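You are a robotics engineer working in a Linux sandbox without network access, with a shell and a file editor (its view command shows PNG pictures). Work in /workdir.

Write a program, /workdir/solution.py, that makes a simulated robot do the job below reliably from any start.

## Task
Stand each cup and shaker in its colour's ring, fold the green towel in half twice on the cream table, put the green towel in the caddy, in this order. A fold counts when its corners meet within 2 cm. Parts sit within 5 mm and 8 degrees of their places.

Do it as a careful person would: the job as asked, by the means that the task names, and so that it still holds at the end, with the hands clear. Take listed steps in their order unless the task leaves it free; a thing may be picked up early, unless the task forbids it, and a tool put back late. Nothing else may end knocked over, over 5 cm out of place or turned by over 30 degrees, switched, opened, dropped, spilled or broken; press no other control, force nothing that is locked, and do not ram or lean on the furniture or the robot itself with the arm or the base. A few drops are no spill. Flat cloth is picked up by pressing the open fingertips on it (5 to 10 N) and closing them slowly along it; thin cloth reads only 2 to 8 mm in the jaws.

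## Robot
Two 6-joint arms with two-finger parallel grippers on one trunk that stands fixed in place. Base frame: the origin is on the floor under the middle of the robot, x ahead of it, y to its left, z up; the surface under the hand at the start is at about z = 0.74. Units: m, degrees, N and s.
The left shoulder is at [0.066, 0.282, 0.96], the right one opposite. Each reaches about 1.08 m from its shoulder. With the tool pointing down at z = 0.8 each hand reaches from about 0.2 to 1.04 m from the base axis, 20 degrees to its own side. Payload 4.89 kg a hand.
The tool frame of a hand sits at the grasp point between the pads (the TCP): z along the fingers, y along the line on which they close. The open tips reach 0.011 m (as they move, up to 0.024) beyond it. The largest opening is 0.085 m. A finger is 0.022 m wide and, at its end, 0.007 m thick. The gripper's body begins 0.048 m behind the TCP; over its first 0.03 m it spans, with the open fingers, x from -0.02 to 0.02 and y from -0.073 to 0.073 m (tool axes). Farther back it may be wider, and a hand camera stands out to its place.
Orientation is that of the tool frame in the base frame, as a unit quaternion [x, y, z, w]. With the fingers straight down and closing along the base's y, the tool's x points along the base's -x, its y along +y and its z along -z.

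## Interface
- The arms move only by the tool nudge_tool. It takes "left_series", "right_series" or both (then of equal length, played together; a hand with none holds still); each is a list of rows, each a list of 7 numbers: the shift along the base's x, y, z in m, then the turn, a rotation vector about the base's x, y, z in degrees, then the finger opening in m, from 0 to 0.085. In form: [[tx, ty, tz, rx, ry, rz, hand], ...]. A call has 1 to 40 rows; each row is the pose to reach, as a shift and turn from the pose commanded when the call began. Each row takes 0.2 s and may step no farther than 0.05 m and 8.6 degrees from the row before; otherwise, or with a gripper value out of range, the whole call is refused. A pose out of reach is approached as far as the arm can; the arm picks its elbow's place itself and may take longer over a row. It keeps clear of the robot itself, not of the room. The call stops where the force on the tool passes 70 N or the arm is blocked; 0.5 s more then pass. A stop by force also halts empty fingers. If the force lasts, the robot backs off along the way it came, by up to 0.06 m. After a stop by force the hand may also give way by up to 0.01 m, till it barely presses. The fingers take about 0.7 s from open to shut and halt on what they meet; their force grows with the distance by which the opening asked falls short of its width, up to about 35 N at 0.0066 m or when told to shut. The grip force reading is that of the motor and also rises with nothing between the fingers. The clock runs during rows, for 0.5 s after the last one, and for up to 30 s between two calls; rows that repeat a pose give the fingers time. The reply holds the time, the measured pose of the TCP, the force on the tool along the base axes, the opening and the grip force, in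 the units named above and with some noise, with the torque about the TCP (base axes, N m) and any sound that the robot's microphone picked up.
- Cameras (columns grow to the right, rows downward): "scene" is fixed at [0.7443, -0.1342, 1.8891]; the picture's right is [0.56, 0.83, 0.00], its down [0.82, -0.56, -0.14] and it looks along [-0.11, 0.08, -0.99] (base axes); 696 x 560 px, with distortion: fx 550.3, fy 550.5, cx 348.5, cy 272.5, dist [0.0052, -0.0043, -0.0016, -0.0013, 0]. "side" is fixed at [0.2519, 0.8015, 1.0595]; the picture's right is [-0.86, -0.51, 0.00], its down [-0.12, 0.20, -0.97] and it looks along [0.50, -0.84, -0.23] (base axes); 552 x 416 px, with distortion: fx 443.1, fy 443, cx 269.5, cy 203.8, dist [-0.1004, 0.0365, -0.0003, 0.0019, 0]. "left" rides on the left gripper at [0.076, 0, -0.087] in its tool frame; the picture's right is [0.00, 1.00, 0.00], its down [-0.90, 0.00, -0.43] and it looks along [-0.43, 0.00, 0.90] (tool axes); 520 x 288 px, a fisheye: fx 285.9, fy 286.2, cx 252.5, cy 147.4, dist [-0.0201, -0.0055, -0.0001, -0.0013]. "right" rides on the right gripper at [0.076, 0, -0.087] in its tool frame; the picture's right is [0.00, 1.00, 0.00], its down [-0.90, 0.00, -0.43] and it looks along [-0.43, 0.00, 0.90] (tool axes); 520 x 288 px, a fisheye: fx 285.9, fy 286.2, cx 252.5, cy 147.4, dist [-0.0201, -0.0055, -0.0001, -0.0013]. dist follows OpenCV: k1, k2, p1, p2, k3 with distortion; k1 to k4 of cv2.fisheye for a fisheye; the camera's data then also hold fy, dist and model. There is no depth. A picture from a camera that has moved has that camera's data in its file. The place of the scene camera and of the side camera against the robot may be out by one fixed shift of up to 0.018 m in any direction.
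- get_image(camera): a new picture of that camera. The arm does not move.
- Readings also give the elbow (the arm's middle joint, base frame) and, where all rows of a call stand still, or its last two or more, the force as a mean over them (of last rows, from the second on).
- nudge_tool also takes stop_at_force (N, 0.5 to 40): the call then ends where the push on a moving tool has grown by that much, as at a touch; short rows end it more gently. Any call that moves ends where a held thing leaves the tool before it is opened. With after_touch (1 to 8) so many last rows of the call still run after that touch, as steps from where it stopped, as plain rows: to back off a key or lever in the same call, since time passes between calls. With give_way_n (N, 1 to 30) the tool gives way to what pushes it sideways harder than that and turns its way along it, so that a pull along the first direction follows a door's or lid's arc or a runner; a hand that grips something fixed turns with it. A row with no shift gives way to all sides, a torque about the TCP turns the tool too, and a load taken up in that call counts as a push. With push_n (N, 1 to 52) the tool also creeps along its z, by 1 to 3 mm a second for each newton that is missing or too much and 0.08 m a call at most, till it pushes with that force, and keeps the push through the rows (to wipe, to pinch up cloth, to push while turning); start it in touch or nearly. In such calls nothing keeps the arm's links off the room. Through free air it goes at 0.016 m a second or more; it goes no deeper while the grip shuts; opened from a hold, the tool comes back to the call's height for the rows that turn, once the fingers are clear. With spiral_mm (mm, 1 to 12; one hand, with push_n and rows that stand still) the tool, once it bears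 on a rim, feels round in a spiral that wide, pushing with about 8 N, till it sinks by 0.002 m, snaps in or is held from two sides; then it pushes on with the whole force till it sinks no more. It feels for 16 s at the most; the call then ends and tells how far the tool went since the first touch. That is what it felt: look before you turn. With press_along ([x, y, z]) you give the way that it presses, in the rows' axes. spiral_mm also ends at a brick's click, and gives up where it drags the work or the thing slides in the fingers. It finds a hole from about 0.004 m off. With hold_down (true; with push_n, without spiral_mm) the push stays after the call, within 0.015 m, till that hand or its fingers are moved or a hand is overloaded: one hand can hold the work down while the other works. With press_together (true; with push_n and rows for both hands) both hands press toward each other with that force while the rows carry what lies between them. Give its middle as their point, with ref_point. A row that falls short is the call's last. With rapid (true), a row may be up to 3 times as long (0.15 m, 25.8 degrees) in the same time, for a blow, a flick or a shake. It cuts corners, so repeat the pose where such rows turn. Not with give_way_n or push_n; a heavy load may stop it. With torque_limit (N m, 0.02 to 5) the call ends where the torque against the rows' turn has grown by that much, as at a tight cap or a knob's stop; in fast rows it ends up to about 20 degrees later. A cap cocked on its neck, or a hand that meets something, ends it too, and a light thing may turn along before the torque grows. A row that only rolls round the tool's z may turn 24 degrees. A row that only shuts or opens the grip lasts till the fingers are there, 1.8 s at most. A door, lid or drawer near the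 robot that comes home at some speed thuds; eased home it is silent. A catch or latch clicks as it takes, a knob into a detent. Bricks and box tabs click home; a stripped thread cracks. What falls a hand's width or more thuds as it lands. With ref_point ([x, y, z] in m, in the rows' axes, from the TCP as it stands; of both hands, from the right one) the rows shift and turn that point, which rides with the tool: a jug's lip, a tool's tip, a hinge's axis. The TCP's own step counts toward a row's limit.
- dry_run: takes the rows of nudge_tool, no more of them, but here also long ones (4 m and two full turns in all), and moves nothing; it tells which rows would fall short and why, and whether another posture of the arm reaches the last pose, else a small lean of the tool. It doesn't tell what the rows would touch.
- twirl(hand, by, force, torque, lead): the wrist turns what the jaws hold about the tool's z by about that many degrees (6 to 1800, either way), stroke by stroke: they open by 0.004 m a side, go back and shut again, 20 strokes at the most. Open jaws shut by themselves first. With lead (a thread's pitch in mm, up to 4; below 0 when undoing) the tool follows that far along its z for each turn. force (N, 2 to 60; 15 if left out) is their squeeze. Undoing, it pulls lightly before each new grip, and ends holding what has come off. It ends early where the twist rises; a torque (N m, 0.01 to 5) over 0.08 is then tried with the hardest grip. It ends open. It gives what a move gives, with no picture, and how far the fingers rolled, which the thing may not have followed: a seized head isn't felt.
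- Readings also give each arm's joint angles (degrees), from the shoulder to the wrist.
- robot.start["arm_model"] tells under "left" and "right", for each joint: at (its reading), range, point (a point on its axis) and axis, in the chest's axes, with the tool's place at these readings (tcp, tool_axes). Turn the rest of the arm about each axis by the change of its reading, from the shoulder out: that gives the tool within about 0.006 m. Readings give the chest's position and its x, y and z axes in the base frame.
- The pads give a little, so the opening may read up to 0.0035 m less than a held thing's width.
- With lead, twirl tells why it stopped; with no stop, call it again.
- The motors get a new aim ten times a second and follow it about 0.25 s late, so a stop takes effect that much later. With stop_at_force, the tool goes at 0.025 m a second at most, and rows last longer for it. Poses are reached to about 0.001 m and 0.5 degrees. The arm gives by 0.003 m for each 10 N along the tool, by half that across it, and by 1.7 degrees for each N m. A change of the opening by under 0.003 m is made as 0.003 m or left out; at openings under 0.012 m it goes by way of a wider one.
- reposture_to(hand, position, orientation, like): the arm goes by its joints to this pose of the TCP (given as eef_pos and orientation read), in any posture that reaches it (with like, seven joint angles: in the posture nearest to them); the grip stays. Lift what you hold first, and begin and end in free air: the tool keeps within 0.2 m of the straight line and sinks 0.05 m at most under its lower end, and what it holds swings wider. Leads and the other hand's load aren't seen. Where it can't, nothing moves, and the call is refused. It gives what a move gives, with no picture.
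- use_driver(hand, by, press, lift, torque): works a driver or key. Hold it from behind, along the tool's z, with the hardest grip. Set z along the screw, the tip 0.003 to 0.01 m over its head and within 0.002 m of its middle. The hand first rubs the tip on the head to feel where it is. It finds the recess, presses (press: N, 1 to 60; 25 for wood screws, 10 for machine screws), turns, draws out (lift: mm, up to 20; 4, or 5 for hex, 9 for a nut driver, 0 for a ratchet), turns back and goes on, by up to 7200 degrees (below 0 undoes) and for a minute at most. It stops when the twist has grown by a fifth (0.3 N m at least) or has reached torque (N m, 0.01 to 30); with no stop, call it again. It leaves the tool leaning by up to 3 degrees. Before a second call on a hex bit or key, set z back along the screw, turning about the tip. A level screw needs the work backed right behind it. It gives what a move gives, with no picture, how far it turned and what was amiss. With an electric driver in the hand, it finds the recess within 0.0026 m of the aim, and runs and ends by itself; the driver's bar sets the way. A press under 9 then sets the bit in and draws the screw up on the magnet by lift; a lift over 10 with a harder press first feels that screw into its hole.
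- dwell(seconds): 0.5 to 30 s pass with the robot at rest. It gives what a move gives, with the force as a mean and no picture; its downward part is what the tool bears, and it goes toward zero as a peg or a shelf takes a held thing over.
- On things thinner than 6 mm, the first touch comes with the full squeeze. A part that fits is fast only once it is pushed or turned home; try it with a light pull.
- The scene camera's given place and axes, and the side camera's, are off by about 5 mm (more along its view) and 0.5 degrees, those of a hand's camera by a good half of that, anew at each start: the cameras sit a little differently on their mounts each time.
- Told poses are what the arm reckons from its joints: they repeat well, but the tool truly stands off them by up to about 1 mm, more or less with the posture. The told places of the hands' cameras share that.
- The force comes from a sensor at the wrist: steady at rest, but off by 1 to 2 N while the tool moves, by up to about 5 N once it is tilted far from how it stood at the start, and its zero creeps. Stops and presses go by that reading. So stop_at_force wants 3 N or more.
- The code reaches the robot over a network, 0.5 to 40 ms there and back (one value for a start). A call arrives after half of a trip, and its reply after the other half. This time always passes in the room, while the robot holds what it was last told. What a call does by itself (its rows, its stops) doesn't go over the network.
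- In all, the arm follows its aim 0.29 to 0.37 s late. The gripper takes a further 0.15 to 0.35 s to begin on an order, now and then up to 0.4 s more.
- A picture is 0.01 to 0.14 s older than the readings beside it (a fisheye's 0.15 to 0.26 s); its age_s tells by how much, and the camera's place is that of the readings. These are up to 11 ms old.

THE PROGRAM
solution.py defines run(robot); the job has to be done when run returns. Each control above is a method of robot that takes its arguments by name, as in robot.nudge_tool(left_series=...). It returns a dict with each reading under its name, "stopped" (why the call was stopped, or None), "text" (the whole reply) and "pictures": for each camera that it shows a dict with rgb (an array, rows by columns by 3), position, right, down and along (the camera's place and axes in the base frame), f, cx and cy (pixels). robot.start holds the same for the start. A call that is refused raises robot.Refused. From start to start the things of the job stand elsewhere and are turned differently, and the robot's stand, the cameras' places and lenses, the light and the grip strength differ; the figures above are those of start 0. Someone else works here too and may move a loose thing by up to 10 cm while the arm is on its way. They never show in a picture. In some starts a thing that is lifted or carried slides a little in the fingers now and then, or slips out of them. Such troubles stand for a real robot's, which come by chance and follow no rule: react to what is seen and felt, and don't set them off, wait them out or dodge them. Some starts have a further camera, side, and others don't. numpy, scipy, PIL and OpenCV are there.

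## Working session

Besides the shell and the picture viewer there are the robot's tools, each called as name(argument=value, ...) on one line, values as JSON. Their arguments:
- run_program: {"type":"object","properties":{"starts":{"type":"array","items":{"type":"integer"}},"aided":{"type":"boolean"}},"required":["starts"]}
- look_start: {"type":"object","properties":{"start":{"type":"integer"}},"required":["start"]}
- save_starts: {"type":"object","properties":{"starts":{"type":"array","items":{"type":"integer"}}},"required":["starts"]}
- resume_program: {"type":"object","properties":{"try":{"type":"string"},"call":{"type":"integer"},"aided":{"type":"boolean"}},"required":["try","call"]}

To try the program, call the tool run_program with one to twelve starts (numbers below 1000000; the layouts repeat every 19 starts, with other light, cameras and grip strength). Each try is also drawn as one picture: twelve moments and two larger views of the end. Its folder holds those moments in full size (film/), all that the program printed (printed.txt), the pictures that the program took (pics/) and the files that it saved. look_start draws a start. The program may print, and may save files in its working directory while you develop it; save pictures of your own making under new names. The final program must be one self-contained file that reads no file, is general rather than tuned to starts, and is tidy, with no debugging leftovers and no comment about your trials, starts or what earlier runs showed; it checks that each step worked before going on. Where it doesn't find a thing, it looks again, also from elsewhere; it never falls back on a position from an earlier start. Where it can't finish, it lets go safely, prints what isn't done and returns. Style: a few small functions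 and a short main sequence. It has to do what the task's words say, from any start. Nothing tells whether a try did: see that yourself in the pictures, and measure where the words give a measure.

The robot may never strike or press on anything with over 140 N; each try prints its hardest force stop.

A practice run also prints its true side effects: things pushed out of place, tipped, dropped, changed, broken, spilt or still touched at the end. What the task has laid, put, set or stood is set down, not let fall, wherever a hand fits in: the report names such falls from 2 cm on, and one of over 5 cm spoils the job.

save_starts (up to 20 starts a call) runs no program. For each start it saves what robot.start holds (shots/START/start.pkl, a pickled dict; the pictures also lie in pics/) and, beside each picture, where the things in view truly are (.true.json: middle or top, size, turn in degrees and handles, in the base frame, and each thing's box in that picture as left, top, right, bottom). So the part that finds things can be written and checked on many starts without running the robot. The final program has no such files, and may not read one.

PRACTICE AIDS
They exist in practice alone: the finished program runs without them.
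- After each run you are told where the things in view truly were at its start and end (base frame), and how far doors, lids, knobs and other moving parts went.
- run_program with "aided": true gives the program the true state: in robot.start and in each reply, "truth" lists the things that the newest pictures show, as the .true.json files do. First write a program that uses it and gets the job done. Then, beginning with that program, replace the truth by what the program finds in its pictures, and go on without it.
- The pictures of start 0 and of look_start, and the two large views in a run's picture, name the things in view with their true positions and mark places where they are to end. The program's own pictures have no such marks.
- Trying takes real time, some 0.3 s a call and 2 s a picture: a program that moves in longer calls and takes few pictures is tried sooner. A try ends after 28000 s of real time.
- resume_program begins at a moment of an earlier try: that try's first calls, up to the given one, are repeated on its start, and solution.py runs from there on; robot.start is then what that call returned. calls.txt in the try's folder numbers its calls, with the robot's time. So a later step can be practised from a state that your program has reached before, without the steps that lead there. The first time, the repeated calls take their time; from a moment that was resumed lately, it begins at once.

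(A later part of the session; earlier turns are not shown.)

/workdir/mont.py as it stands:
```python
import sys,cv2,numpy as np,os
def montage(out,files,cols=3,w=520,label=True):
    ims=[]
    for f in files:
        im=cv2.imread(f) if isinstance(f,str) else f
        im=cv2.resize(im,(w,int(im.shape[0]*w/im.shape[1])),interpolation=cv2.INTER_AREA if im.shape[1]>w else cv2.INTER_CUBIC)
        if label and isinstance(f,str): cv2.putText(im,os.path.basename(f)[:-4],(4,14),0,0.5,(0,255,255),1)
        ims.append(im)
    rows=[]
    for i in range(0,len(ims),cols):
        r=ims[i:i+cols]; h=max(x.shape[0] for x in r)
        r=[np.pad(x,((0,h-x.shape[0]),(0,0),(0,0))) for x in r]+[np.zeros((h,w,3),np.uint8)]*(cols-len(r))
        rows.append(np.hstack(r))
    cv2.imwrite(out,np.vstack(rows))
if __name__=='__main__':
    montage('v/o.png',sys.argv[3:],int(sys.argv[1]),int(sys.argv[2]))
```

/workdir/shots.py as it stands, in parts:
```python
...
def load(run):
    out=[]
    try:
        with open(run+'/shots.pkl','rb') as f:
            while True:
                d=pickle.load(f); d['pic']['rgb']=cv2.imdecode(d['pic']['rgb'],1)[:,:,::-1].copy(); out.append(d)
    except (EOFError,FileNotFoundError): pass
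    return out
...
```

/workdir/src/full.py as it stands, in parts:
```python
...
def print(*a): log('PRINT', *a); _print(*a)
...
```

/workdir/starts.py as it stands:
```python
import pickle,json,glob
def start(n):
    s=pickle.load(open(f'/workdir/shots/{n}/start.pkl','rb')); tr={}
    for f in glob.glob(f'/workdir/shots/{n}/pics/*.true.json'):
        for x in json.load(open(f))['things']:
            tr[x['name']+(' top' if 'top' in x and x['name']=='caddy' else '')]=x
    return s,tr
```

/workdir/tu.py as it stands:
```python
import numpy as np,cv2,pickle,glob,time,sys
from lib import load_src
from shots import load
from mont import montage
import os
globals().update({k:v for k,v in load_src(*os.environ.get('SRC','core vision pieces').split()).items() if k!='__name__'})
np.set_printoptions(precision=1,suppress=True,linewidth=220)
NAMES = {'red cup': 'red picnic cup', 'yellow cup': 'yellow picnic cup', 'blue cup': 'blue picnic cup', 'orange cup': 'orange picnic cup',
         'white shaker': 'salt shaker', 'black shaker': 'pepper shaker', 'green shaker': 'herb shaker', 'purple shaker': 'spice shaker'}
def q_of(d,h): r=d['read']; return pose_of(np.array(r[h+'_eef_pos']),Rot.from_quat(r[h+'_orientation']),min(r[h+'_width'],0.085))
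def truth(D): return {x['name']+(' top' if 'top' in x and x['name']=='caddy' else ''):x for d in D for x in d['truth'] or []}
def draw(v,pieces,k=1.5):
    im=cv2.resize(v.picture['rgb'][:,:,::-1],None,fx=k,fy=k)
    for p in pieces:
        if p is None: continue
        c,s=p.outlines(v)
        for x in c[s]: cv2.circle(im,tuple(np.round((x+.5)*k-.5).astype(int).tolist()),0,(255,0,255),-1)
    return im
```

```bash
cd /workdir && cat src/dev.py src/full.py src/exp14.py src/exp13.py src/px.py; echo ------; cat hooks.py; echo -----; cat t_fake.py
```

```text
# ---- development only
import time, pickle, builtins
_LOG = open('log.txt', 'a')
_T0 = time.time()
def log(*a):
    _LOG.write(' '.join(str(np.round(x, 4).tolist()) if isinstance(x, (np.ndarray, float)) else str(x) for x in a) + '\n'); _LOG.flush()
class Spy:
    def __init__(s, robot):
        s.r = robot; s.start = robot.start; s.Refused = robot.Refused; s.n = 0; s.truth = {}; s.last = robot.start
        s.note(robot.start)
    def note(s, o):
        for x in o.get('truth', []) or []:
            s.truth[x['name'] + (' top' if 'top' in x and x['name'] == 'caddy' else '')] = x
    def __getattr__(s, name):
        f = getattr(s.r, name)
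        def call(**kw):
            t = time.time(); s.n += 1
            o = f(**kw); s.note(o)
            if name == 'get_image':
                p = dict(o['pictures'][kw['camera']]); p['rgb'] = cv2.imencode('.png', p['rgb'][:, :, ::-1])[1]
                with open('shots.pkl', 'ab') as fh:
                    pickle.dump(dict(n=s.n, cam=kw['camera'], pic=p, truth=o.get('truth'), read={k: v for k, v in s.last.items() if k not in ('pictures', 'text', 'truth')}, tag=TAG[0]), fh)
                tw = [x for x in o.get('truth') or [] if 'own_corners' in x]
                log('#%d' % s.n, 'pic', kw['camera'], TAG[0], *([tw[0]['own_corners'], tw[0]['lies_open']] if tw and ('towel' in TAG[0] or TAG[0].startswith('T')) else []))
            elif 't' in o:
                s.last = o
                hs = [h for h in HANDS if h + '_series' in kw] or HANDS
                log('#%d' % s.n, name[:5], 't=%.1f real=%.0f' % (o['t'], time.time() - _T0), {k: v for k, v in kw.items() if 'series' not in k} or '', (o['stopped'] or '')[:90],
                    *['| %s %s F%s w%.4f' % (h[0], o[h + '_eef_pos'], o[h + '_force'], o[h + '_width']) for h in hs], *[l for l in o['text'].split('\n') if 'sound' in l or 'heard' in l])
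            return o
        return call
TAG = ['']
def tag(t):
    TAG[0] = t; log('==', t)

import os, functools, traceback
START = int(os.getcwd().split('start')[-1].split('_')[0]) if 'start' in os.getcwd() else 0
def _short(x):
    if isinstance(x, (np.ndarray, float)): return str(np.round(x, 3).tolist())
    if isinstance(x, dict): return '{' + ', '.join(f'{k}: {_short(v)}' for k, v in x.items()) + '}'
    if isinstance(x, (list, tuple)): return '(' + ', '.join(map(_short, x)) + ')'
    if type(x).__name__ == 'Piece': return f'{x.name} {_short(x.centre)} {_short(x.axis)}'
    return str(x) if isinstance(x, (str, int, bool, type(None))) else ''
def trace(*names):
    for name in names:
        def wrap_(f, name=name):
            def g(*a, **k):
                old = TAG[0]; TAG[0] = old + '/' + name; log('==', TAG[0], *map(_short, a), _short(k) if k else '')
                try:
                    r = f(*a, **k)
                    if r is not None and _short(r): log('=>', name, _short(r))
                    return r
                except Exception as e:
                    log('!!', name, type(e).__name__, e); raise
                finally: TAG[0] = old
            return g
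        globals()[name] = wrap_(globals()[name])
def NOTE(*a): log('NOTE', *a)

# ---- logging of a whole run (development only)
def mm(x): return np.round(1e3 * np.asarray(x)).astype(int).tolist()
def tc3(room): return np.array(room.robot.truth['green towel']['own_corners']) if 'green towel' in room.robot.truth else np.zeros((4, 3))
def apart(c): return mm([norm(c[i] - c[j]) for i, j in ((0, 1), (2, 3), (0, 3), (1, 2), (0, 2), (1, 3))])
class Enough(Exception): pass
ROOM = []; CUT = [4300]
_print = print
def print(*a): log('PRINT', *a); _print(*a)
_init = Room.__init__
def init(s, robot):
    _init(s, Spy(robot)); ROOM.append(s); pickle.dump((s.table, s.white, s.mount), open('room.pkl', 'wb'))
Room.__init__ = init
_look = Room.look
def look(s, *c):
    if time.time() - _T0 > CUT[0]: raise Enough()
    return _look(s, *c)
Room.look = look
_flaws = Outline.flaws
def flaws(s, long, short):
    r = _flaws(s, long, short); c = tc3(ROOM[0])
    log('STATE', [x[0] for x in SIZES].index(long), TAG[0].split('/')[-1], 'area %.2f' % (s.area / long / short), *map(mm, r), 'true', apart(c), 'z', mm(c[:, 2] - 0.741)); return r
Outline.flaws = flaws
_turn = turn_abreast
def turn_abreast(room, goal):
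    _turn(room, goal)
    if TAG[0].endswith('/fold'):
        room.pictures('scene'); c = tc3(room); m = (room.at['left'][:3] + room.at['right'][:3]) / 2
        way = bearing(room.at['left'] - room.at['right']) - 90
        log('NOTE hang', [mm(np.append(turned(p[:2] - m[:2], -way), p[2] - m[2])) for p in c])
_release = release
def release(room, hands, *a):
    if TAG[0].endswith('/fold'):
        room.pictures('scene', *HANDS); c = tc3(room); m = (room.at['left'][:2] + room.at['right'][:2]) / 2; way = bearing(room.at['left'] - room.at['right']) - 90
        log('NOTE laid', [mm(np.append(turned(p[:2] - m, -way), p[2] - 0.741)) for p in c], np.round(room.at['left'][3:5]), np.round(room.at['right'][3:5]))
    _release(room, hands, *a)
_stretch = stretch
def stretch(room, *a):
    r = _stretch(room, *a); room.pictures('scene'); c = tc3(room)
    log('NOTE span', r, *[mm(norm(c - room.at[h][:3])) for h in HANDS]); return r
trace('pinch', 'find_towel', 'pinch_a_tip', 'take_tail', 'take_diagonal', 'take_short_edge', 'lay_flat', 'turn_over', 'fold', 'stow', 'check_stowed', 'let_go_of_towel',
      'move_piece', 'take', 'look_closely', 'insert', 'bring', 'look_in_hand', 'set_down', 'put_aside', 'locate_pieces', 'locate_caddy', 'check_rings')
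_stand, _away, _run = stand_pieces, put_towel_away, run
def stand_pieces(room):
    tag('P'); _stand(room); log('PIECES DONE')
_note = Room.note
def note(s, p):
    _note(s, p); log('NOTED', _short(p), p.name in s.placed)
Room.note = note
def put_towel_away(room):
    tag('T'); _away(room); log('TOWEL DONE', apart(tc3(room)), mm(tc3(room) - tc3(room).mean(0)))
def run(robot):
    try: _run(robot); AFTER(ROOM[0])
    except Enough: log('ENOUGH')
def AFTER(room): pass

STARTS = [57, 59, 61, 62, 64, 65, 67, 69, 70, 71, 73, 75]
IDX = STARTS.index(START) if START in STARTS else 0
FOLD_LEANS = ((0, 40)[IDX // 2 % 2], (45, 60)[IDX % 2])
EXTRA = (0.0, 0.005, 0.005)[IDX % 3]
PEEL = [IDX // 3]; NESTED = [False]; LIGHT = [False]
log('VAR', FOLD_LEANS, EXTRA, PEEL)
_half = halving_line
def halving_line(outline, folds):
    s = _half(outline, folds); NESTED[0] = True
    if folds: s['left'] = s['left'] + EXTRA * unit(s['right'] - s['left'])
    return s
_corner = corner_pinch
def corner_pinch(outline, tip):
    room = ROOM[0]; held = holding(room); LIGHT[0] = False
    if not NESTED[0] or (held and norm(tip - room.at[held[0]][:2]) > 0.37): return _corner(outline, tip)
    v = PEEL[0]; u = outline.inward(tip); LIGHT[0] = 'light' if v == 3 else True
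    if v < 2:
        d, inset, w = ((0.035, 0.004, 0.046), (0.03, 0.008, 0.038))[v]
        return edge_pinch(tip + d * turned(u, -45) + (inset - EDGE_INSET) * turned(u, 45), turned(u, 45), w)
    inset, w = ((0.02, 0.038), (0.036, 0.046))[v - 2]
    return Pinch(tip + inset * u, bearing(u), w)
_tips = Outline.tips
def tips(s):
    t = _tips(s)
    if NESTED[0] and TAG[0].endswith('pinch_a_tip'):
        c = tc3(ROOM[0])[:, :2]; t = sorted(t, key=lambda p: norm(c - p).min() - 0.02 * s.squareness(p))
    return t
Outline.tips = tips
_press = press
def press(room, pinches, force=PRESS):
    if LIGHT[0] != 'light': return _press(room, pinches)
    room.move({h: [p.pose(0.025)] for h, p in pinches.items()}, hold=2)
    free = {h: room.force(h)[2] for h in pinches}
    room.move({h: [p.pose(0.0)] for h, p in pinches.items()}, step=0.003, stop_at_force=3)
    for _ in range(8):
        room.reply = room.robot.dwell(seconds=0.5)
        excess = {h: room.force(h)[2] - free[h] - 1.5 for h in pinches}
        if max(map(abs, excess.values())) < 0.6: return
        room.move({h: [raised(room.at[h], 0.0004 * e)] for h, e in excess.items()})
_pinch = pinch
def pinch(room, pinches):
    was = tc3(room); n = room.robot.n
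    try: _pinch(room, pinches)
    finally: light, LIGHT[0] = LIGHT[0], False
    if light:
        h, p = list(pinches.items())[0]; room.go(h, raised(room.at[h], 0.05)); room.pictures('scene', h); c = tc3(room)
        log('PEEL', PEEL[0], 'calls', room.robot.n - n, 'w', mm(room.width(h)), 'before', [mm(np.append(turned(x[:2] - p.xy, -p.inward), x[2] - 0.741)) for x in was], 'z now', mm(c[:, 2] - 0.741))
_short_edge = take_short_edge
def take_short_edge(room):
    NESTED[0] = False; _short_edge(room)
def AFTER(room):
    for _ in range(3):
        log('AGAIN'); put_towel_away(room)
IDX = {s: i for i, s in enumerate([0, 1, 3, 4, 5, 6, 9, 11, 13, 15, 17, 18])}.get(START, 0)
FOLD_LEANS[1] = (30, 52)[IDX % 2]
FOLD_OPENINGS[1] = (0.046, 0.051)[IDX // 2 % 2]
FORCE = {0: IDX in (4,), 1: IDX in (1, 6, 11)}
class Enough(Exception): pass
def EVEN(room, folds, drawn, sides, spots, verdict):
    u = -across(unit(spots['left'] - spots['right'])); c = tc(room); v = across(u)
    if folds == 0: true = [np.sort((c[np.argsort(-SIDE[h] * c @ v)[:2]] - spots[h]) @ u) for h in HANDS]; was = [np.sort((LAST['c'][np.argsort(-SIDE[h] * LAST['c'] @ v)[:2]] - spots[h]) @ u) for h in HANDS]
    else: true, was = [(c - spots['left']) @ u], [(LAST['c'] - spots['left']) @ u]
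    log('RES tent', folds, verdict, 'w', mm([room.width(h) for h in HANDS]), 'drawn', mm(drawn), 'true was', mm(was), 'now', mm(true), 'drawn', mm(abs(np.array(was)) - abs(np.array(true))))
    if FORCE[folds]: FORCE[folds] = False; return False
    return verdict
_look = look_at_towel
def look_at_towel(room, xy, hands=HANDS):
    if room.reply['t'] > 420: raise Enough()
    o = _look(room, xy, hands); LAST['c'] = tc(room); return o
_shaped = is_shaped
def is_shaped(outline, folds, tolerance, flap=0.0):
    r = _shaped(outline, folds, tolerance, flap); c = tc3(ROOM[0])
    log('STATE', folds, r, 'area %.2f' % (outline.area / np.prod(SIZES[folds])), *map(mm, outline.flaws(*SIZES[folds])), 'true', apart(c) if folds else errs(c[:, :2])[0], 'z', mm(c[:, 2] - 0.741))
    return r or (folds > 0 and max(apart(c)[:2]) < 45)
_turn = turn_abreast
def turn_abreast(room, goal):
    _turn(room, goal)
    if 'doubled' in TAG[0]:
        room.pictures('scene', *HANDS); c = tc3(room); m = (room.at['left'][:3] + room.at['right'][:3]) / 2
        way = bearing(room.at['left'] - room.at['right']) - 90
        log('NOTE hang', [mm(np.append(turned(p[:2] - m[:2], -way), p[2] - m[2])) for p in c])
def BEFORE_RELEASE(room, way):
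    room.pictures('scene', *HANDS); c = tc(room); m = (room.at['left'][:2] + room.at['right'][:2]) / 2
    log('NOTE laid', [mm(turned(p - m, -way)) for p in c], np.round(room.at['left'][3:5]), np.round(room.at['right'][3:5]))
trace('lift_by_middle', 'smooth', 'checked', 'let_go_of_towel')
ROOM = []
def run(robot):
    room = Room(Spy(robot)); ROOM.append(room); room.overview(); pickle.dump((room.table, room.white, room.mount), open('room.pkl', 'wb')); locate_caddy(room)
    log('VAR', FOLD_LEANS, FOLD_OPENINGS, FORCE)
    while room.reply['t'] < 230:
        try:
            TAG[0] = 'T'
            stow(room, fold_again(room, fold_once(room)))
            TAG[0] = 'T end'; look_around(room, room.caddy.world(COMPARTMENT), 0.28, [0, 90]); c = tc3(room); log('STOW', apart(c), mm(c - c.mean(0)))
            return
        except Mishap as e:
            log('MISHAP', e); let_go_of_towel(room)
        except Enough: return
def mm(x): return np.round(1e3 * np.asarray(x)).astype(int).tolist()
def variant():
    for k in range(1000):
        try: os.close(os.open(f'/workdir/claim/{k}', os.O_CREAT | os.O_EXCL)); return k
        except FileExistsError: pass
LAST = {}
def BEFORE_RELEASE(room, way):
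    t = TAG[0]; tag('T held'); room.pictures(*HANDS); TAG[0] = t; LAST.update(tcp={h: room.at[h].copy() for h in HANDS}, held=tc3(room), way=way)
def report(room):
    c = tc3(room); out = []
    for h in HANDS:
        q = LAST['tcp'][h]; f = lambda p: mm(np.append(turned(p[:2] - q[:2], -LAST['way']) * (1, -SIDE[h]), p[2] - 0.741))
        out += [h] + [(int(k), f(LAST['held'][k]), f(c[k])) for k in range(4) if norm(LAST['held'][k, :2] - q[:2]) < 0.09]
    log('LANDED', *out)
def apart(c): return mm([norm(c[i] - c[j]) for i, j in ((0, 1), (2, 3), (0, 3), (1, 2), (0, 2), (1, 3))])
def state(room, spot, folds):
    tag('T look'); o = look_at_towel(room, spot); c = tc3(room)
    log('STATE', folds, 'area %.2f' % (o.area / np.prod(SIZES[folds])), *map(mm, o.flaws(*SIZES[folds])), 'true', apart(c) if folds else errs(c[:, :2])[0], 'z', mm(c[:, 2] - 0.741)); TAG[0] = 'T'
    return o
------
exec(open('/workdir/hook0.py').read())
def run(robot):
    global look_at_towel, outline_in
    room=Room(robot); locate_caddy(room); room.placed={p.name for p in PIECES}; TAG[0]='T'; board=room.board.copy(); y=lane(room)
    SH=[(LONG-0.054,SHORT),0,None]
    _lat=look_at_towel
    def look_at_towel(room,xy,hands=HANDS):
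        try: _lat(room,xy,hands)
        except Mishap: pass
        room.board=board
        o=O(np.array(xy),SH[0],SH[1],room.table); c=np.array(xy)+np.array([turned(np.array(SH[0])*k/2,SH[1]) for k in ((1,1),(-1,1),(-1,-1),(1,-1))])
        room.robot.note=lambda o:None
        room.robot.truth['green towel']=dict(own_corners=at_height(c,0.741).tolist()); return o
    _l=Room.look; Room.look=lambda s,*c:_l(s)*len(c)
    _ld=fold
    def ld(room,o,folds):
        SH[:]=[SIZES[folds+1],(45,90)[folds]]; return _ld(room,o,folds)
    globals()['fold']=ld; _sp=spread; globals()['spread']=lambda room:np.array([0.62,y])
    _cs=check_stowed
    def cs(room):
        oi=outline_in; globals()['outline_in']=lambda *a:O(room.caddy.world(COMPARTMENT),SIZES[2],90,room.table); _cs(room); globals()['outline_in']=oi
    globals()['check_stowed']=cs
    put_towel_away(room)
    _print(room.reply['t']); 
    globals()['find_towel']=lambda room:O(room.caddy.world(COMPARTMENT),SIZES[2],90,room.table)
    for v in range(4):
        PEEL[0]=v; NESTED[0]=True; SH[:]=[(0.2,0.2),45]
        try: room.grip(HANDS,0.08); pinch_a_tip(room,find_towel(room)); take_diagonal(room)
        except Mishap as e: _print(e)
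    [_print('   ',b) for b in BAD[:8]]; os.system("grep -E 'laid|STATE|PEEL|PRINT' log.txt")
-----
# kinematic stand-in for the robot: catches exceptions and impossible poses before a real try
import sys,os,numpy as np
from scipy.spatial.transform import Rotation as Rot
from starts import start
class Fake:
    class Refused(Exception): pass
    def __init__(s,n):
        s.start,tr=start(n); s.start['truth']=list(tr.values()); s.r={k:v for k,v in s.start.items() if k!='pictures'}; s.r['stopped']=None; s.r['text']=''; s.poses=[]
    def nudge_tool(s,**k):
        r=dict(s.r)
        for h in ('left','right'):
            rows=k.get(h+'_series')
            if rows:
                rows=np.array(rows); assert len(rows)<=40 and np.isfinite(rows).all(); R=Rot.from_rotvec(np.vstack([[0,0,0],rows[:,3:6]]),degrees=True)
                assert np.degrees((R[1:]*R[:-1].inv()).magnitude()).max()<=8.6, 'turn'
                assert np.linalg.norm(np.diff(np.vstack([[0,0,0],rows[:,:3]]),axis=0),axis=1).max()<=(0.15 if k.get('rapid') else 0.05)
                r[h+'_eef_pos']=np.array(r[h+'_eef_pos'])+rows[-1,:3]; r[h+'_orientation']=(R[-1]*Rot.from_quat(r[h+'_orientation'])).as_quat(); r[h+'_width']=max(rows[-1,6],0.002); n=len(rows)
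                s.poses.append((h,r[h+'_eef_pos'],r[h+'_orientation']))
        r['t']+=0.5+0.2*n; s.r=r; return r
    def dwell(s,seconds): return s.r
    def get_image(s,camera): return dict(pictures={camera:s.start['pictures'][camera]},truth=s.start['truth'])
if __name__=='__main__':
    n=int(sys.argv[1]); f=Fake(n); os.makedirs(f'/tmp/fake_start{n}',exist_ok=True); os.chdir(f'/tmp/fake_start{n}'); os.system('rm -f log.txt shots.pkl')
    g={'__name__':'sol'}; exec(compile(open('/workdir/solution.py').read(),'/workdir/solution.py','exec'),g)
    if len(sys.argv)>2: exec(sys.argv[2],g)
    g['run'](f)
```

```bash
cd /workdir && cp src/towel.py src/towel_v6.py && cp src/cloth.py src/cloth_v6.py && grep -nE '^(==|!!|PRINT|AGAIN|TOWEL|STATE)' runs/028_start62/log.txt | grep -v '== P' | cut -c1-170 | sed -n '1,200p' | tail -60; grep -n 'CADDY_HALF\|COMPARTMENT\|CADDY_FLOOR\|PLATE_Z' src/caddy.py src/pieces.py src/vision.py | head; cat hook0.py
```

```text
771:== T/lay_flat  0.234 
783:== T/turn_over   
784:!! turn_over Mishap the towel lies in a heap
785:PRINT Trying again: the towel lies in a heap
786:== T/let_go_of_towel  
787:== T/find_towel  
795:== T/pinch_a_tip   
797:== T/pinch_a_tip/pinch  {right: } 
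804:== T/take_diagonal  
805:== T/take_diagonal/take_tail  right 
813:== T/take_diagonal/take_tail/pinch  {left: } 
826:== T/take_short_edge  
837:== T/take_short_edge/pinch  {right: } 
850:== T/lay_flat  0.264 
863:== T/turn_over   
864:== T/turn_over/pinch  {left: , right: } 
871:== T/turn_over/lay_flat  0.232 
884:STATE 0 T area 0.83 [5, 5, 7, 5] [-55, -14, -97, 6] true [376, 386, 245, 333, 500, 451] z [8, 0, 7, 2]
885:== T/turn_over   
886:== T/turn_over/pinch  {left: , right: } 
893:== T/turn_over/lay_flat  0.3 
906:STATE 0 T area 0.89 [3, 17, 3, 3] [-52, 3, -52, 3] true [374, 360, 317, 332, 503, 475] z [8, 2, 11, 0]
907:== T/turn_over   
908:== T/turn_over/pinch  {left: , right: } 
915:== T/turn_over/lay_flat  0.288 
928:STATE 0 T area 0.88 [3, 1, 0, 4] [-57, 2, -61, 6] true [376, 380, 328, 332, 501, 502] z [12, 0, 6, 3]
929:== T/fold   0 
930:== T/fold/pinch  {left: , right: } 
955:STATE 1 fold area 0.98 [7, 7, 2, 2] [7, -4, 1, -7] true [9, 16, 333, 332, 340, 325] z [2, 3, 18, 9]
956:== T/fold   1 
957:== T/fold/pinch  {left: , right: } 
983:STATE 2 fold area 1.04 [12, 19, 8, 4] [21, 4, -4, 6] true [10, 17, 29, 35, 41, 23] z [15, 13, 0, 14]
984:!! fold Mishap the towel's corners do not meet
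985:PRINT Trying again: the towel's corners do not meet
986:== T/let_go_of_towel  
987:== T/find_towel  
995:== T/pinch_a_tip   
997:== T/pinch_a_tip/pinch  {left: } 
1015:== T/take_diagonal  
1016:== T/take_diagonal/take_tail  left 
1024:!! take_tail Mishap the towel is not in view
1025:!! take_diagonal Mishap the towel is not in view
1026:PRINT Trying again: the towel is not in view
1027:== T/let_go_of_towel  
1032:== T/find_towel  
1040:== T/pinch_a_tip   
1042:== T/pinch_a_tip/pinch  {left: } 
1055:== T/take_diagonal  
1056:== T/take_diagonal/take_tail  left 
1064:!! take_tail Mishap the towel is not in view
1065:!! take_diagonal Mishap the towel is not in view
1066:PRINT Trying again: the towel is not in view
1067:== T/let_go_of_towel  
1072:== T/find_towel  
1080:== T/pinch_a_tip   
1082:== T/pinch_a_tip/pinch  {left: } 
1094:== T/take_diagonal  
1095:== T/take_diagonal/take_tail  left 
1101:!! take_tail Enough 
1102:!! take_diagonal Enough 
src/caddy.py:5:CADDY_HALF = np.array([0.18, 0.155])
src/caddy.py:6:CADDY_FLOOR, PLATE_Z, CADDY_TOP = 0.746, 0.77, 0.776
src/caddy.py:7:COMPARTMENT, COMPARTMENT_HALF = np.array([-0.062, 0.0]), np.array([0.112, 0.149])
src/caddy.py:23:        return at_height(self.world(RINGS[:, None] + radii[:, None, None] * heading(np.arange(0, 361, 10))), PLATE_Z)
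src/caddy.py:26:        xy = Grid((0, 0), CADDY_HALF, 0.005).xy.reshape(-1, 2)
src/caddy.py:27:        wall = (abs(xy) > CADDY_HALF - 0.007).any(axis=1)
src/caddy.py:28:        return at_height(self.world(xy), np.where(wall, CADDY_TOP, PLATE_Z))[wall | (xy[:, 0] > 0.048)]
src/caddy.py:56:    wood = overhead(grid, views, lambda view: view.likeness("wood") * view.clear, PLATE_Z)
src/caddy.py:57:    paint = overhead(grid, views, lambda view: view.likeness("paint") * view.clear, PLATE_Z)
src/caddy.py:63:        beyond = (abs(xy) - CADDY_HALF).max(axis=-1)
import time
_play=Rig.play; BAD=[]
def play(s,hands,rows,options):
    for i,h in enumerate(hands):
        c,rad,reach,roll=arm_shape(h,rows[:,i]); x,y,z=np.moveaxis(c-at_height(s.table,TABLE_Z),-1,0); wall=(np.minimum(0.4-x,y+0.6)-rad).min()
        if wall<0.005 or reach.min()<0.002 or reach.max()>0.66 or roll.max()>168: BAD.append('%s %s wall %.3f reach %.3f %.3f roll %.0f %s'%(TAG[0][-30:],h,wall,reach.min(),reach.max(),roll.max(),np.round(rows[-1,i],2)))
    return _play(s,hands,rows,options)
Rig.play=play
Room.look=lambda s,*c:[View(s.robot.start['pictures']['scene'],s.white['scene'])]
Caddy.fitted=lambda s,v:(s,1.0)
def locate_caddy(room):
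    room.overview(); room.caddy=Caddy(room.table+(0.065,-0.39),0.0); room.rings=dict(zip([p.name for p in PIECES],[0,1,2,3,7,6,5,4])); look_around(room,room.caddy.world(RINGS.mean(0)),0.25,[0])
class O(Outline):
    def __init__(s, centre, size, yaw, table):
        s.grid=grid=Grid(table, TABLE_HALF+0.02, 0.002); xy=turned(grid.xy-centre,-yaw)
        s.mask=(abs(xy)<np.array(size)/2).all(-1).astype(np.uint8); s.green=(s.mask*(abs((xy[...,0]+0.02)%0.08-0.02)>0.004)).astype(np.float32)
        c=max(cv2.findContours(s.mask,cv2.RETR_EXTERNAL,cv2.CHAIN_APPROX_NONE)[0],key=cv2.contourArea); s.rim=grid.xy[c[:,0,1],c[:,0,0]]; s.points=grid.xy[s.mask>0]; s.area=len(s.points)*4e-6; s.centre=s.points.mean(0)
```

```bash
cd /workdir && cat src/vision.py | sed -n 1,240p; cat shots.py tw.py
```

```text
# ---------------------------------------------------------------- cameras

def project(picture, points):
    """Pixels (column, row) of points in the base frame; far outside the picture if behind it."""
    d = np.asarray(points, float) - picture["position"]
    x, y, z = (d @ np.asarray(picture[axis], float) for axis in ("right", "down", "along"))
    k = [*picture.get("dist", ()), 0, 0, 0, 0, 0]
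    if picture.get("model") == "fisheye":
        r = np.maximum(np.hypot(x, y), 1e-9)
        t = np.arctan2(r, z)
        s = t * (1 + t**2 * (k[0] + t**2 * (k[1] + t**2 * (k[2] + t**2 * k[3])))) / r
        u, v, seen = x * s, y * s, t < 1.3
    else:
        x, y = x / np.maximum(z, 1e-6), y / np.maximum(z, 1e-6)
        r2 = np.minimum(x * x + y * y, 2.0)
        s = 1 + r2 * (k[0] + r2 * (k[1] + r2 * k[4]))
        u = x * s + 2 * k[2] * x * y + k[3] * (r2 + 2 * x * x)
        v = y * s + k[2] * (r2 + 2 * y * y) + 2 * k[3] * x * y
        seen = r2 < 2.0
    pixels = np.stack([picture["cx"] + picture["f"] * u,
                       picture["cy"] + picture.get("fy", picture["f"]) * v], axis=-1)
    return np.where(seen[..., None], pixels, -1e4)


def sample(image, pixels, outside=0):
    """The image's values at these pixels."""
    flat = np.asarray(pixels, np.float32).reshape(-1, 2)
    padded = np.zeros((-(-len(flat) // 1024) * 1024, 2), np.float32)
    padded[:len(flat)] = flat
    out = cv2.remap(image, padded.reshape(-1, 1024, 2), None, cv2.INTER_LINEAR,
                    borderMode=cv2.BORDER_CONSTANT, borderValue=(outside,) * 4)
    return out.reshape(len(padded), -1)[:len(flat)].reshape(np.shape(pixels)[:-1] + image.shape[2:])


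class Grid:
    """A level raster over the table; its rows run along x and its columns along y."""

    def __init__(self, centre, half, cell):
        self.cell = cell
        count = np.round(2 * np.broadcast_to(half, 2) / cell).astype(int) + 1
        self.origin = np.asarray(centre, float)[:2] - (count - 1) * cell / 2
        self.xy = self.origin + np.moveaxis(np.indices(count), 0, -1) * cell

    def view(self, picture, image, z, outside=0):
        return sample(image, project(picture, at_height(self.xy, z)), outside)

    def read(self, raster, xy, outside=0):
        return sample(raster.astype(np.float32), ((np.asarray(xy) - self.origin) / self.cell)[..., ::-1], outside)


def log_colour(rgb):
    """Red against green, blue against green and lightness, as logarithms."""
    r, g, b = np.moveaxis(np.log(np.asarray(rgb, np.float32) + 4), -1, 0)
    return np.stack([r - g, b - g, (r + g + b) / 3], axis=-1)


def ramp(x, zero, one):
    return np.clip((x - zero) / (one - zero), 0, 1)


def table_colours(pictures, table):
    """How the bare cream table looks to each camera; it serves as the white balance."""
    grid = Grid(table, TABLE_HALF - 0.03, 0.008)

    def usual(camera, where):
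        rgb = grid.view(pictures[camera], pictures[camera]["rgb"], TABLE_Z)
        seen = log_colour(rgb[where & (rgb.min(axis=-1) > 45) & (rgb.max(axis=-1) < 254)])
        if len(seen) < 20:
            return np.array([0.11, -0.2, 5.4])
        few = seen[::len(seen) // 300 + 1]
        alike = norm((few[:, None] - few) * (1, 1, 0.15)) < 0.05
        return np.median(few[alike[np.argmax(alike.sum(axis=1))]], axis=0)

    above = log_colour(grid.view(pictures["scene"], pictures["scene"]["rgb"], TABLE_Z))
    bare = ndimage.binary_erosion(norm((above - usual("scene", True)) * (1, 1, 0.15)) < 0.12, iterations=2)
    return {camera: usual(camera, bare) for camera in ("scene", *HANDS)}


CREAM = np.array([0.05, -0.12, 0.0])
WOOD = np.array([0.16, -0.27])
HUES = {"red": (-3, 12, 0.25), "orange": (-40, 19, 0.4), "yellow": (-77, 12, 0.4),
        "green": (-140, 26, 0.3), "blue": (132, 28, 0.2), "purple": (76, 30, 0.14)}


class View:
    """A picture with its colours balanced, its edges marked and the robot's fingers blanked out."""

    def __init__(self, picture, white, hands=()):
        self.picture = picture
        rgb = picture["rgb"].astype(np.float32)
        self.colour = (log_colour(cv2.GaussianBlur(rgb, (0, 0), 0.8)) - white + CREAM).astype(np.float32)
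        self.clear = np.ones(rgb.shape[:2], np.float32)
        self.clear = self.without([block for q in hands for block in finger_blocks(q)]).clear
        smooth = cv2.GaussianBlur(rgb, (0, 0), 0.9)
        dx, dy = (cv2.Sobel(smooth, -1, *order) / 8 for order in ((1, 0), (0, 1)))
        power = dot(dx, dx) + dot(dy, dy)
        scale = np.sqrt(power + 1e-6) * (2 * cv2.GaussianBlur(np.sqrt(power), (0, 0), 3) + 3)
        self.edges = np.dstack([dot(dx, dx) - dot(dy, dy), 2 * dot(dx, dy)]) * (self.clear / scale)[..., None]
        self.soft_edges = 2 * cv2.GaussianBlur(self.edges, (0, 0), 2.0)
        self.likenesses = {}

    def without(self, blocks):
        """The view with these convex blocks of points blanked out."""
        view = copy(self)
        view.clear, view.likenesses = self.clear.copy(), {}
        for block in blocks:
            pixels = project(self.picture, block)
            if (pixels[:, 0] > -1e3).sum() > 2:
                outline = cv2.convexHull(np.round(pixels[pixels[:, 0] > -1e3]).astype(np.int32))
                cv2.fillConvexPoly(view.clear, outline, 0)
                cv2.polylines(view.clear, [outline], True, 0, 4)
        return view

    def likeness(self, name):
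        """From 0 to 1, how much each pixel has the named colour."""
        if name not in self.likenesses:
            strength, light = norm(self.colour[..., :2]), self.colour[..., 2]
            greener, bluer = (dot(self.colour[..., :2] - CREAM[:2], heading(a)) for a in (-158, 112))
            if name == "white":
                like = ramp(norm(self.colour[..., :2] - CREAM[:2] / 2), 0.28, 0.14) * ramp(light, -1.4, -0.9)
            elif name == "outlined":
                edges = self.edges * (ramp(norm(self.edges), 0.2, 0.35) * self.clear)[..., None]
                like = cv2.GaussianBlur(norm(edges), (0, 0), 14) - norm(cv2.GaussianBlur(edges, (0, 0), 14))
            elif name == "paint":
                like = cv2.GaussianBlur(ramp(norm(self.colour[..., :2] - WOOD), 0.1, 0.35), (0, 0), 1.5)
            elif name == "wood":
                like = ramp(norm(self.colour[..., :2] - WOOD), 0.16, 0.08)
            elif name == "board":
                like = ramp(greener, 0.1, 0.2) * ramp(bluer, 0.09, 0.13) * ramp(bluer, 0.3, 0.24)
            elif name == "towel":
                like = ramp(greener, 0.1, 0.3) * ramp(bluer, 0.13, 0.08) * ramp(bluer, -0.3, -0.2)
            elif name == "black":
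                like = ramp(strength, 0.32, 0.2) * ramp(light, -0.7, -1.1)
            else:
                hue, spread, least = HUES[name]
                like = ramp(abs(wrap(bearing(self.colour) - hue)), 1.5 * spread, 0.7 * spread)
                like *= ramp(strength, least, least + 0.16)
            self.likenesses[name] = like.astype(np.float32)
        return self.likenesses[name]


def finger_blocks(q):
    """Corner points of convex blocks that cover both fingers of a hand."""
    half, tip = q[6] / 2, tip_reach(q[6])
    sections = [(0.012, half, half + 0.009, tip + 0.001), (0.012, half, half + 0.016, tip - 0.036),
                (0.017, half - 0.002, half + 0.028, tip - 0.044), (0.021, 0.0, 0.075, -0.08)]
    return [q[:3] + rotation(q).apply([(sx * x, side * y, z) for x, *ys, z in pair for y in ys for sx in (-1, 1)])
            for side in (-1, 1) for pair in zip(sections, sections[1:])]


def normals_of(curves):
    """Unit normals of curves of pixels that run along the second last axis."""
    return across(unit(np.gradient(curves, axis=-2)))


def edge_strength(view, pixels, normals, soft=False):
    x, y = normals[..., 0], normals[..., 1]
    return dot(sample(view.soft_edges if soft else view.edges, pixels), np.stack([x * x - y * y, 2 * x * y], axis=-1))


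def align(outlines, views, spread, reaches, strength=edge_strength):
    """Fits a model to the edges in the views, from its parameters at zero, which may vary by about spread.

    outlines(parameters, view) gives curves of pixels and which of their points can be seen.
    Returns the parameters and the share of those points that lie on an edge.
    """
    x, spread = np.zeros(len(spread)), np.asarray(spread, float)
    for reach in reaches:
        found, steps = [], np.arange(-reach, reach + 0.1, 0.25)
        for view in views:
            curves, shown = outlines(x * spread, view)
            shown = shown & (sample(view.clear, curves) > 0.9)
            points, normals = curves[shown], normals_of(curves)[shown]
            if shown.any():
                profile = strength(view, points[:, None] + steps[:, None] * normals[:, None], normals[:, None])
                peak = np.argmax(profile * (1 - 0.4 * (steps / reach) ** 2), axis=1)
                near = np.maximum(profile, 0) ** 4 * (abs(steps - steps[peak, None]) < 1.1) + 1e-12
                offset = (near @ steps) / near.sum(axis=1)
                weight = ramp(profile.max(axis=1), 0.12, 0.4)
                found.append((view, shown, points + offset[:, None] * normals, normals, weight))
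        if not found:
            return x * spread, 0.0

        def misses(x):
            return np.concatenate([dot(outlines(x * spread, view)[0][shown] - points, normals)
                                   for view, shown, points, normals, _ in found])

        weights = np.concatenate([f[-1] for f in found])
        slopes = np.column_stack([misses(x + 0.01 * e) - misses(x) for e in np.eye(len(x))]) / 0.01
        miss, change = misses(x), np.zeros(len(x))
        for soft in reach * np.array([1.0, 0.6, 0.4, 0.3, 0.3]):
            w = 0.5 * weights / (1 + ((miss + slopes @ change) / soft) ** 2)
            change = -np.linalg.solve(slopes.T @ (w[:, None] * slopes) + np.eye(len(x)), slopes.T @ (w * miss) + x)
        x = x + change
    return x * spread, float(np.mean(weights * (abs(misses(x)) < 1.3)))


AXES = ("right", "down", "along")


def mounted(picture, q, mount):
    """The picture with its camera placed by the hand's pose and the mount (place and axes in the tool frame)."""
    place, *axes = rotation(q).apply(mount)
    return dict(picture, position=q[:3] + place, **dict(zip(AXES, axes)))


def find_mount(pictures, poses):
    """How a hand's camera truly sits, from where its pictures show the open pads."""
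    told = rotation(poses[0]).inv().apply([pictures[0]["position"] - poses[0][:3], *(pictures[0][a] for a in AXES)])
    half, tip = FULL_OPEN / 2, tip_reach(FULL_OPEN) - 0.0007
    corners = np.array([(-0.0102, half + 0.0003, tip - 0.03), (-0.0102, half, tip),
                        (0.0102, half, tip), (0.0102, half + 0.007, tip)])
    pad = np.linspace(corners[:-1], corners[1:], 18, axis=1)[:, 2:-2]
    pads = DOWN.apply(np.concatenate([pad, pad * (1, -1, 1)]).reshape(-1, 3)).reshape(6, -1, 3)

    def mount(x):
        return np.vstack([told[0] + x[:3], Rot.from_rotvec(x[3:]).apply(told[1:])])

    def outlines(x, view):
        return project(mounted(view.picture, pose((0, 0), 0), mount(x)), pads), np.ones(pads.shape[:2], bool)

    views = [View(picture, np.zeros(3)) for picture in pictures]
    error, quality = max((align(outlines, views, [0.003] * 6, (reach, 0.7 * reach, 6, 4, 2, 2)) for reach in (22, 14, 8)),
                         key=lambda fit: fit[1])
    return mount(error) if quality > 0.7 else told


def find_table(picture):
    """The middle of the table, from the steps in brightness at its four edges."""
    grid = Grid((0.65, 0.0), (0.7, 1.0), 0.004)
    top = grid.view(picture, np.log(picture["rgb"].astype(np.float32).mean(axis=2) + 10), TABLE_Z, np.nan)
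    centre = []
    for axis, half in enumerate(TABLE_HALF):
        lines = np.moveaxis(top, axis, 0)
        rise = np.nan_to_num(np.clip(lines[2:] - lines[:-2], -0.2, 0.2)).sum(axis=1)
        span = round(2 * half / grid.cell)
        centre.append(grid.origin[axis] + (np.argmax(rise[:-span] - rise[span:]) + 1) * grid.cell + half)
    return np.array(centre)
import pickle,sys,cv2,glob,numpy as np
from mont import montage
def load(run):
    out=[]
    try:
        with open(run+'/shots.pkl','rb') as f:
            while True:
                d=pickle.load(f); d['pic']['rgb']=cv2.imdecode(d['pic']['rgb'],1)[:,:,::-1].copy(); out.append(d)
    except (EOFError,FileNotFoundError): pass
    return out
def bgr(d,extra=''):
    im=d['pic']['rgb'][:,:,::-1].copy()
    cv2.putText(im,f"{extra}#{d['n']} {d['tag']}",(4,22),0,0.7,(0,255,255),2); return im
if __name__=='__main__':
    cols,w=int(sys.argv[1]),int(sys.argv[2]); cond=sys.argv[3]
    ims=[]
    for r in sys.argv[4:]:
        for run in sorted(glob.glob('runs/'+r)):
            for d in load(run):
                if eval(cond,dict(n=d['n'],cam=d['cam'],tag=d['tag'])): ims.append(bgr(d,run.split('start')[1]))
    montage('v/o.png',ims,cols,w); print(len(ims))
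import os; os.environ.setdefault('SRC','core vision pieces move room cloth')
from tu import *
from starts import start
def looks(run):
    """yield (n, tag, views, truth, table) for each look of the hand cameras"""
    import re
    D=load(run); n=int(run.split('start')[1]); 
    if os.path.exists(run+'/room.pkl'): T,W,M=pickle.load(open(run+'/room.pkl','rb'))
    else:
        s,t=start(n); P=s['pictures']; T=find_table(P['scene']); W=table_colours(P,T)
        M={h:find_mount([P[h]],[pose_of(np.array(s[h+'_eef_pos']),Rot.from_quat(s[h+'_orientation']),0.085)]) for h in HANDS}
        pickle.dump((T,W,M),open(run+'/room.pkl','wb'))
    groups=[]
    for d in D:
        if groups and groups[-1][-1]['n']==d['n']-1: groups[-1].append(d)
        else: groups.append([d])
    for g in groups:
        def views(g=g): return [View(mounted(d['pic'],q_of(d,d['cam']),M[d['cam']]) if d['cam'] in HANDS else d['pic'],W[d['cam']],[q_of(d,h) for h in HANDS]) for d in g]
        yield g[-1]['n'],g[0]['tag'],[d['cam'] for d in g],views,truth(g),T
def ortho(V,c,half=(0.25,0.3),cell=0.001):
    G=Grid(c,half,cell); best=np.full(G.xy.shape[:2],9.); im=np.zeros(G.xy.shape[:2]+(3,),np.uint8)
    for v in V:
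        d=norm(G.xy-v.picture['position'][:2])+5*(G.view(v.picture,v.clear,0.742)<0.99)
        im[d<best]=G.view(v.picture,v.picture['rgb'],0.742)[d<best][:,::-1]; best=np.minimum(d,best)
    return G,im
def px(G,xy): return tuple(np.round((np.asarray(xy)[:2]-G.origin)/G.cell)[::-1].astype(int).tolist())
def show(im,text):
    im=im[::-1,::-1].copy(); cv2.putText(im,text,(4,20),0,0.65,(255,0,0),2); return im
if __name__=='__main__':
    ims=[]
    for r in sys.argv[4:]:
      for run in sorted(glob.glob('runs/'+r)):
        for n,tag,cams,views,tr,T in looks(run):
            if eval(sys.argv[3],dict(n=n,tag=tag,cams=cams,s=int(run.split('start')[1]))):
                t=tr.get('green towel'); V=views()
                try: c=Outline(V,T).centre
                except Mishap: continue
                G,im=ortho(V,c,float(os.environ.get('HALF',0.27)))
                for k,p in enumerate(t['own_corners'] if t else []): cv2.circle(im,px(G,p),4,[(0,0,255),(0,255,255),(255,0,0),(255,0,255)][k],2)
                ims.append(show(im,f"{run.split('start')[1]}#{n} {tag.split('/')[-2] if '/' in tag else tag}"))
    montage('v/o.png',ims,int(sys.argv[1]),int(sys.argv[2])); print(len(ims))
```

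```bash
cd /workdir && sed -n '995,1030p' runs/028_start62/log.txt | cut -c1-230; python3 -c "
import pickle;print(pickle.load(open('runs/028_start62/room.pkl','rb'))[0])"; N=$(sed -n '1023p' runs/028_start62/log.txt | cut -d' ' -f1 | tr -d '#'); python3 shots.py 3 520 "n>=$N-16 and n<=$N+14" '028_start62'
```

```text
== T/pinch_a_tip   
#680 nudge t=1314.9 real=3732   | r [0.4199, -0.3684, 0.9999] F[0.2, -0.5, 0.5] w0.0851
== T/pinch_a_tip/pinch  {left: } 
#681 nudge t=1319.2 real=3737   | l [0.392, 0.0798, 0.9026] F[0.7, -0.2, -0.6] w0.0383
#682 nudge t=1320.9 real=3739   | l [0.3925, 0.0789, 0.7879] F[1.4, -0.3, -0.3] w0.0383
#683 nudge t=1322.8 real=3749 {'stop_at_force': 5} stopped in row 5 (left hand): the force on the tool changed by as much as was asked; the c | l [0.3927, 0.0783, 0.7673] F[1.2, 0.8, 1.6] w0.0383
#684 nudge t=1323.7 real=3753   | l [0.3926, 0.0785, 0.7668] F[1.6, 0.9, 4.4] w0.0383
#685 nudge t=1332.0 real=3792   | l [0.3928, 0.0785, 0.7678] F[0.6, 0.1, 4.1] w0.0000
#686 nudge t=1333.0 real=3796  stopped in row 1 (left hand): the held thing left the tool; the commanded pose is now the  | l [0.3923, 0.0789, 0.7812] F[1.2, 0.5, -0.9] w0.0000
#687 nudge t=1334.3 real=3798   | l [0.3988, 0.0785, 0.7862] F[1.4, 0.1, -0.6] w0.0479
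#688 nudge t=1336.2 real=3804 {'stop_at_force': 5} stopped in row 5 (left hand): the force on the tool changed by as much as was asked; the c | l [0.3986, 0.0782, 0.7654] F[0.9, 0.0, 1.6] w0.0485
#689 nudge t=1337.1 real=3807   | l [0.3985, 0.0784, 0.765] F[0.8, 0.0, 3.9] w0.0485
#690 nudge t=1338.0 real=3811   | l [0.3987, 0.0779, 0.7645] F[0.0, -0.5, 6.6] w0.0488
#691 nudge t=1341.7 real=3832   | l [0.399, 0.0784, 0.7679] F[0.5, 1.1, 7.7] w0.0050
#692 nudge t=1342.6 real=3838   | l [0.3989, 0.079, 0.7799] F[1.9, -0.6, -1.1] w0.0050
#693 nudge t=1343.7 real=3845   | l [0.3985, 0.0789, 0.8299] F[1.6, -0.4, -0.6] w0.0050
#694 dwell t=1344.8 real=3849 {'seconds': 0.5}  | l [0.3982, 0.079, 0.8302] F[1.5, -0.7, -0.9] w0.0050 | r [0.4199, -0.3682, 0.9999] F[-0.2, -0.2, 0.4] w0.0851
#695 pic scene T/pinch_a_tip [[0.378, 0.08, 0.822], [0.39, 0.078, 0.837], [0.385, 0.084, 0.788], [0.386, 0.098, 0.804]] 0.23
#696 pic left T/pinch_a_tip [[0.378, 0.08, 0.822], [0.39, 0.078, 0.837], [0.385, 0.084, 0.788], [0.386, 0.098, 0.804]] 0.23
PEEL 1 calls 16 w 5 before [[-13, -7, 15], [-5, -1, 13], [-10, 31, 0], [-9, 22, 14]] z now [81, 96, 47, 63]
== T/take_diagonal  
== T/take_diagonal/take_tail  left 
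#697 nudge t=1348.8 real=3873   | r [0.4216, -0.4534, 0.9999] F[0.3, -0.2, 0.3] w0.0851
#698 nudge t=1350.9 real=3891   | l [0.3983, 0.0789, 1.1497] F[1.1, 0.2, -1.1] w0.0050
#699 nudge t=1355.0 real=3920   | l [0.4209, -0.1007, 1.3145] F[1.3, 0.3, -1.2] w0.0050
#700 nudge t=1360.1 real=3952   | l [0.4225, 0.4173, 0.9638] F[1.9, -0.3, -0.7] w0.0050
#701 nudge t=1362.2 real=3961   | r [0.4214, -0.2032, 1.0596] F[0.3, -0.3, 0.1] w0.0851
#702 dwell t=1363.2 real=3965 {'seconds': 0.5}  | l [0.4224, 0.4173, 0.9639] F[2.3, -0.3, -0.3] w0.0050 | r [0.4217, -0.2034, 1.0596] F[0.1, -0.4, 0.3] w0.0851
#703 pic right T/take_diagonal/take_tail [[0.422, 0.437, 0.955], [0.421, 0.426, 0.971], [0.426, 0.428, 0.919], [0.44, 0.43, 0.937]] 0.09
!! take_tail Mishap the towel is not in view
!! take_diagonal Mishap the towel is not in view
PRINT Trying again: the towel is not in view
== T/let_go_of_towel  
#704 nudge t=1366.2 real=3982   | l [0.4993, -0.0031, 0.964] F[1.8, 0.3, -1.6] w0.0050
#705 nudge t=1373.5 real=4018 {'stop_at_force': 8}  | l [0.5002, -0.0032, 0.7998] F[1.5, -0.2, 0.7] w0.0050
#706 nudge t=1375.0 real=4024   | l [0.5002, -0.0032, 0.7997] F[1.2, -0.2, 0.3] w0.0195
[ 0.642 -0.048]
6
```

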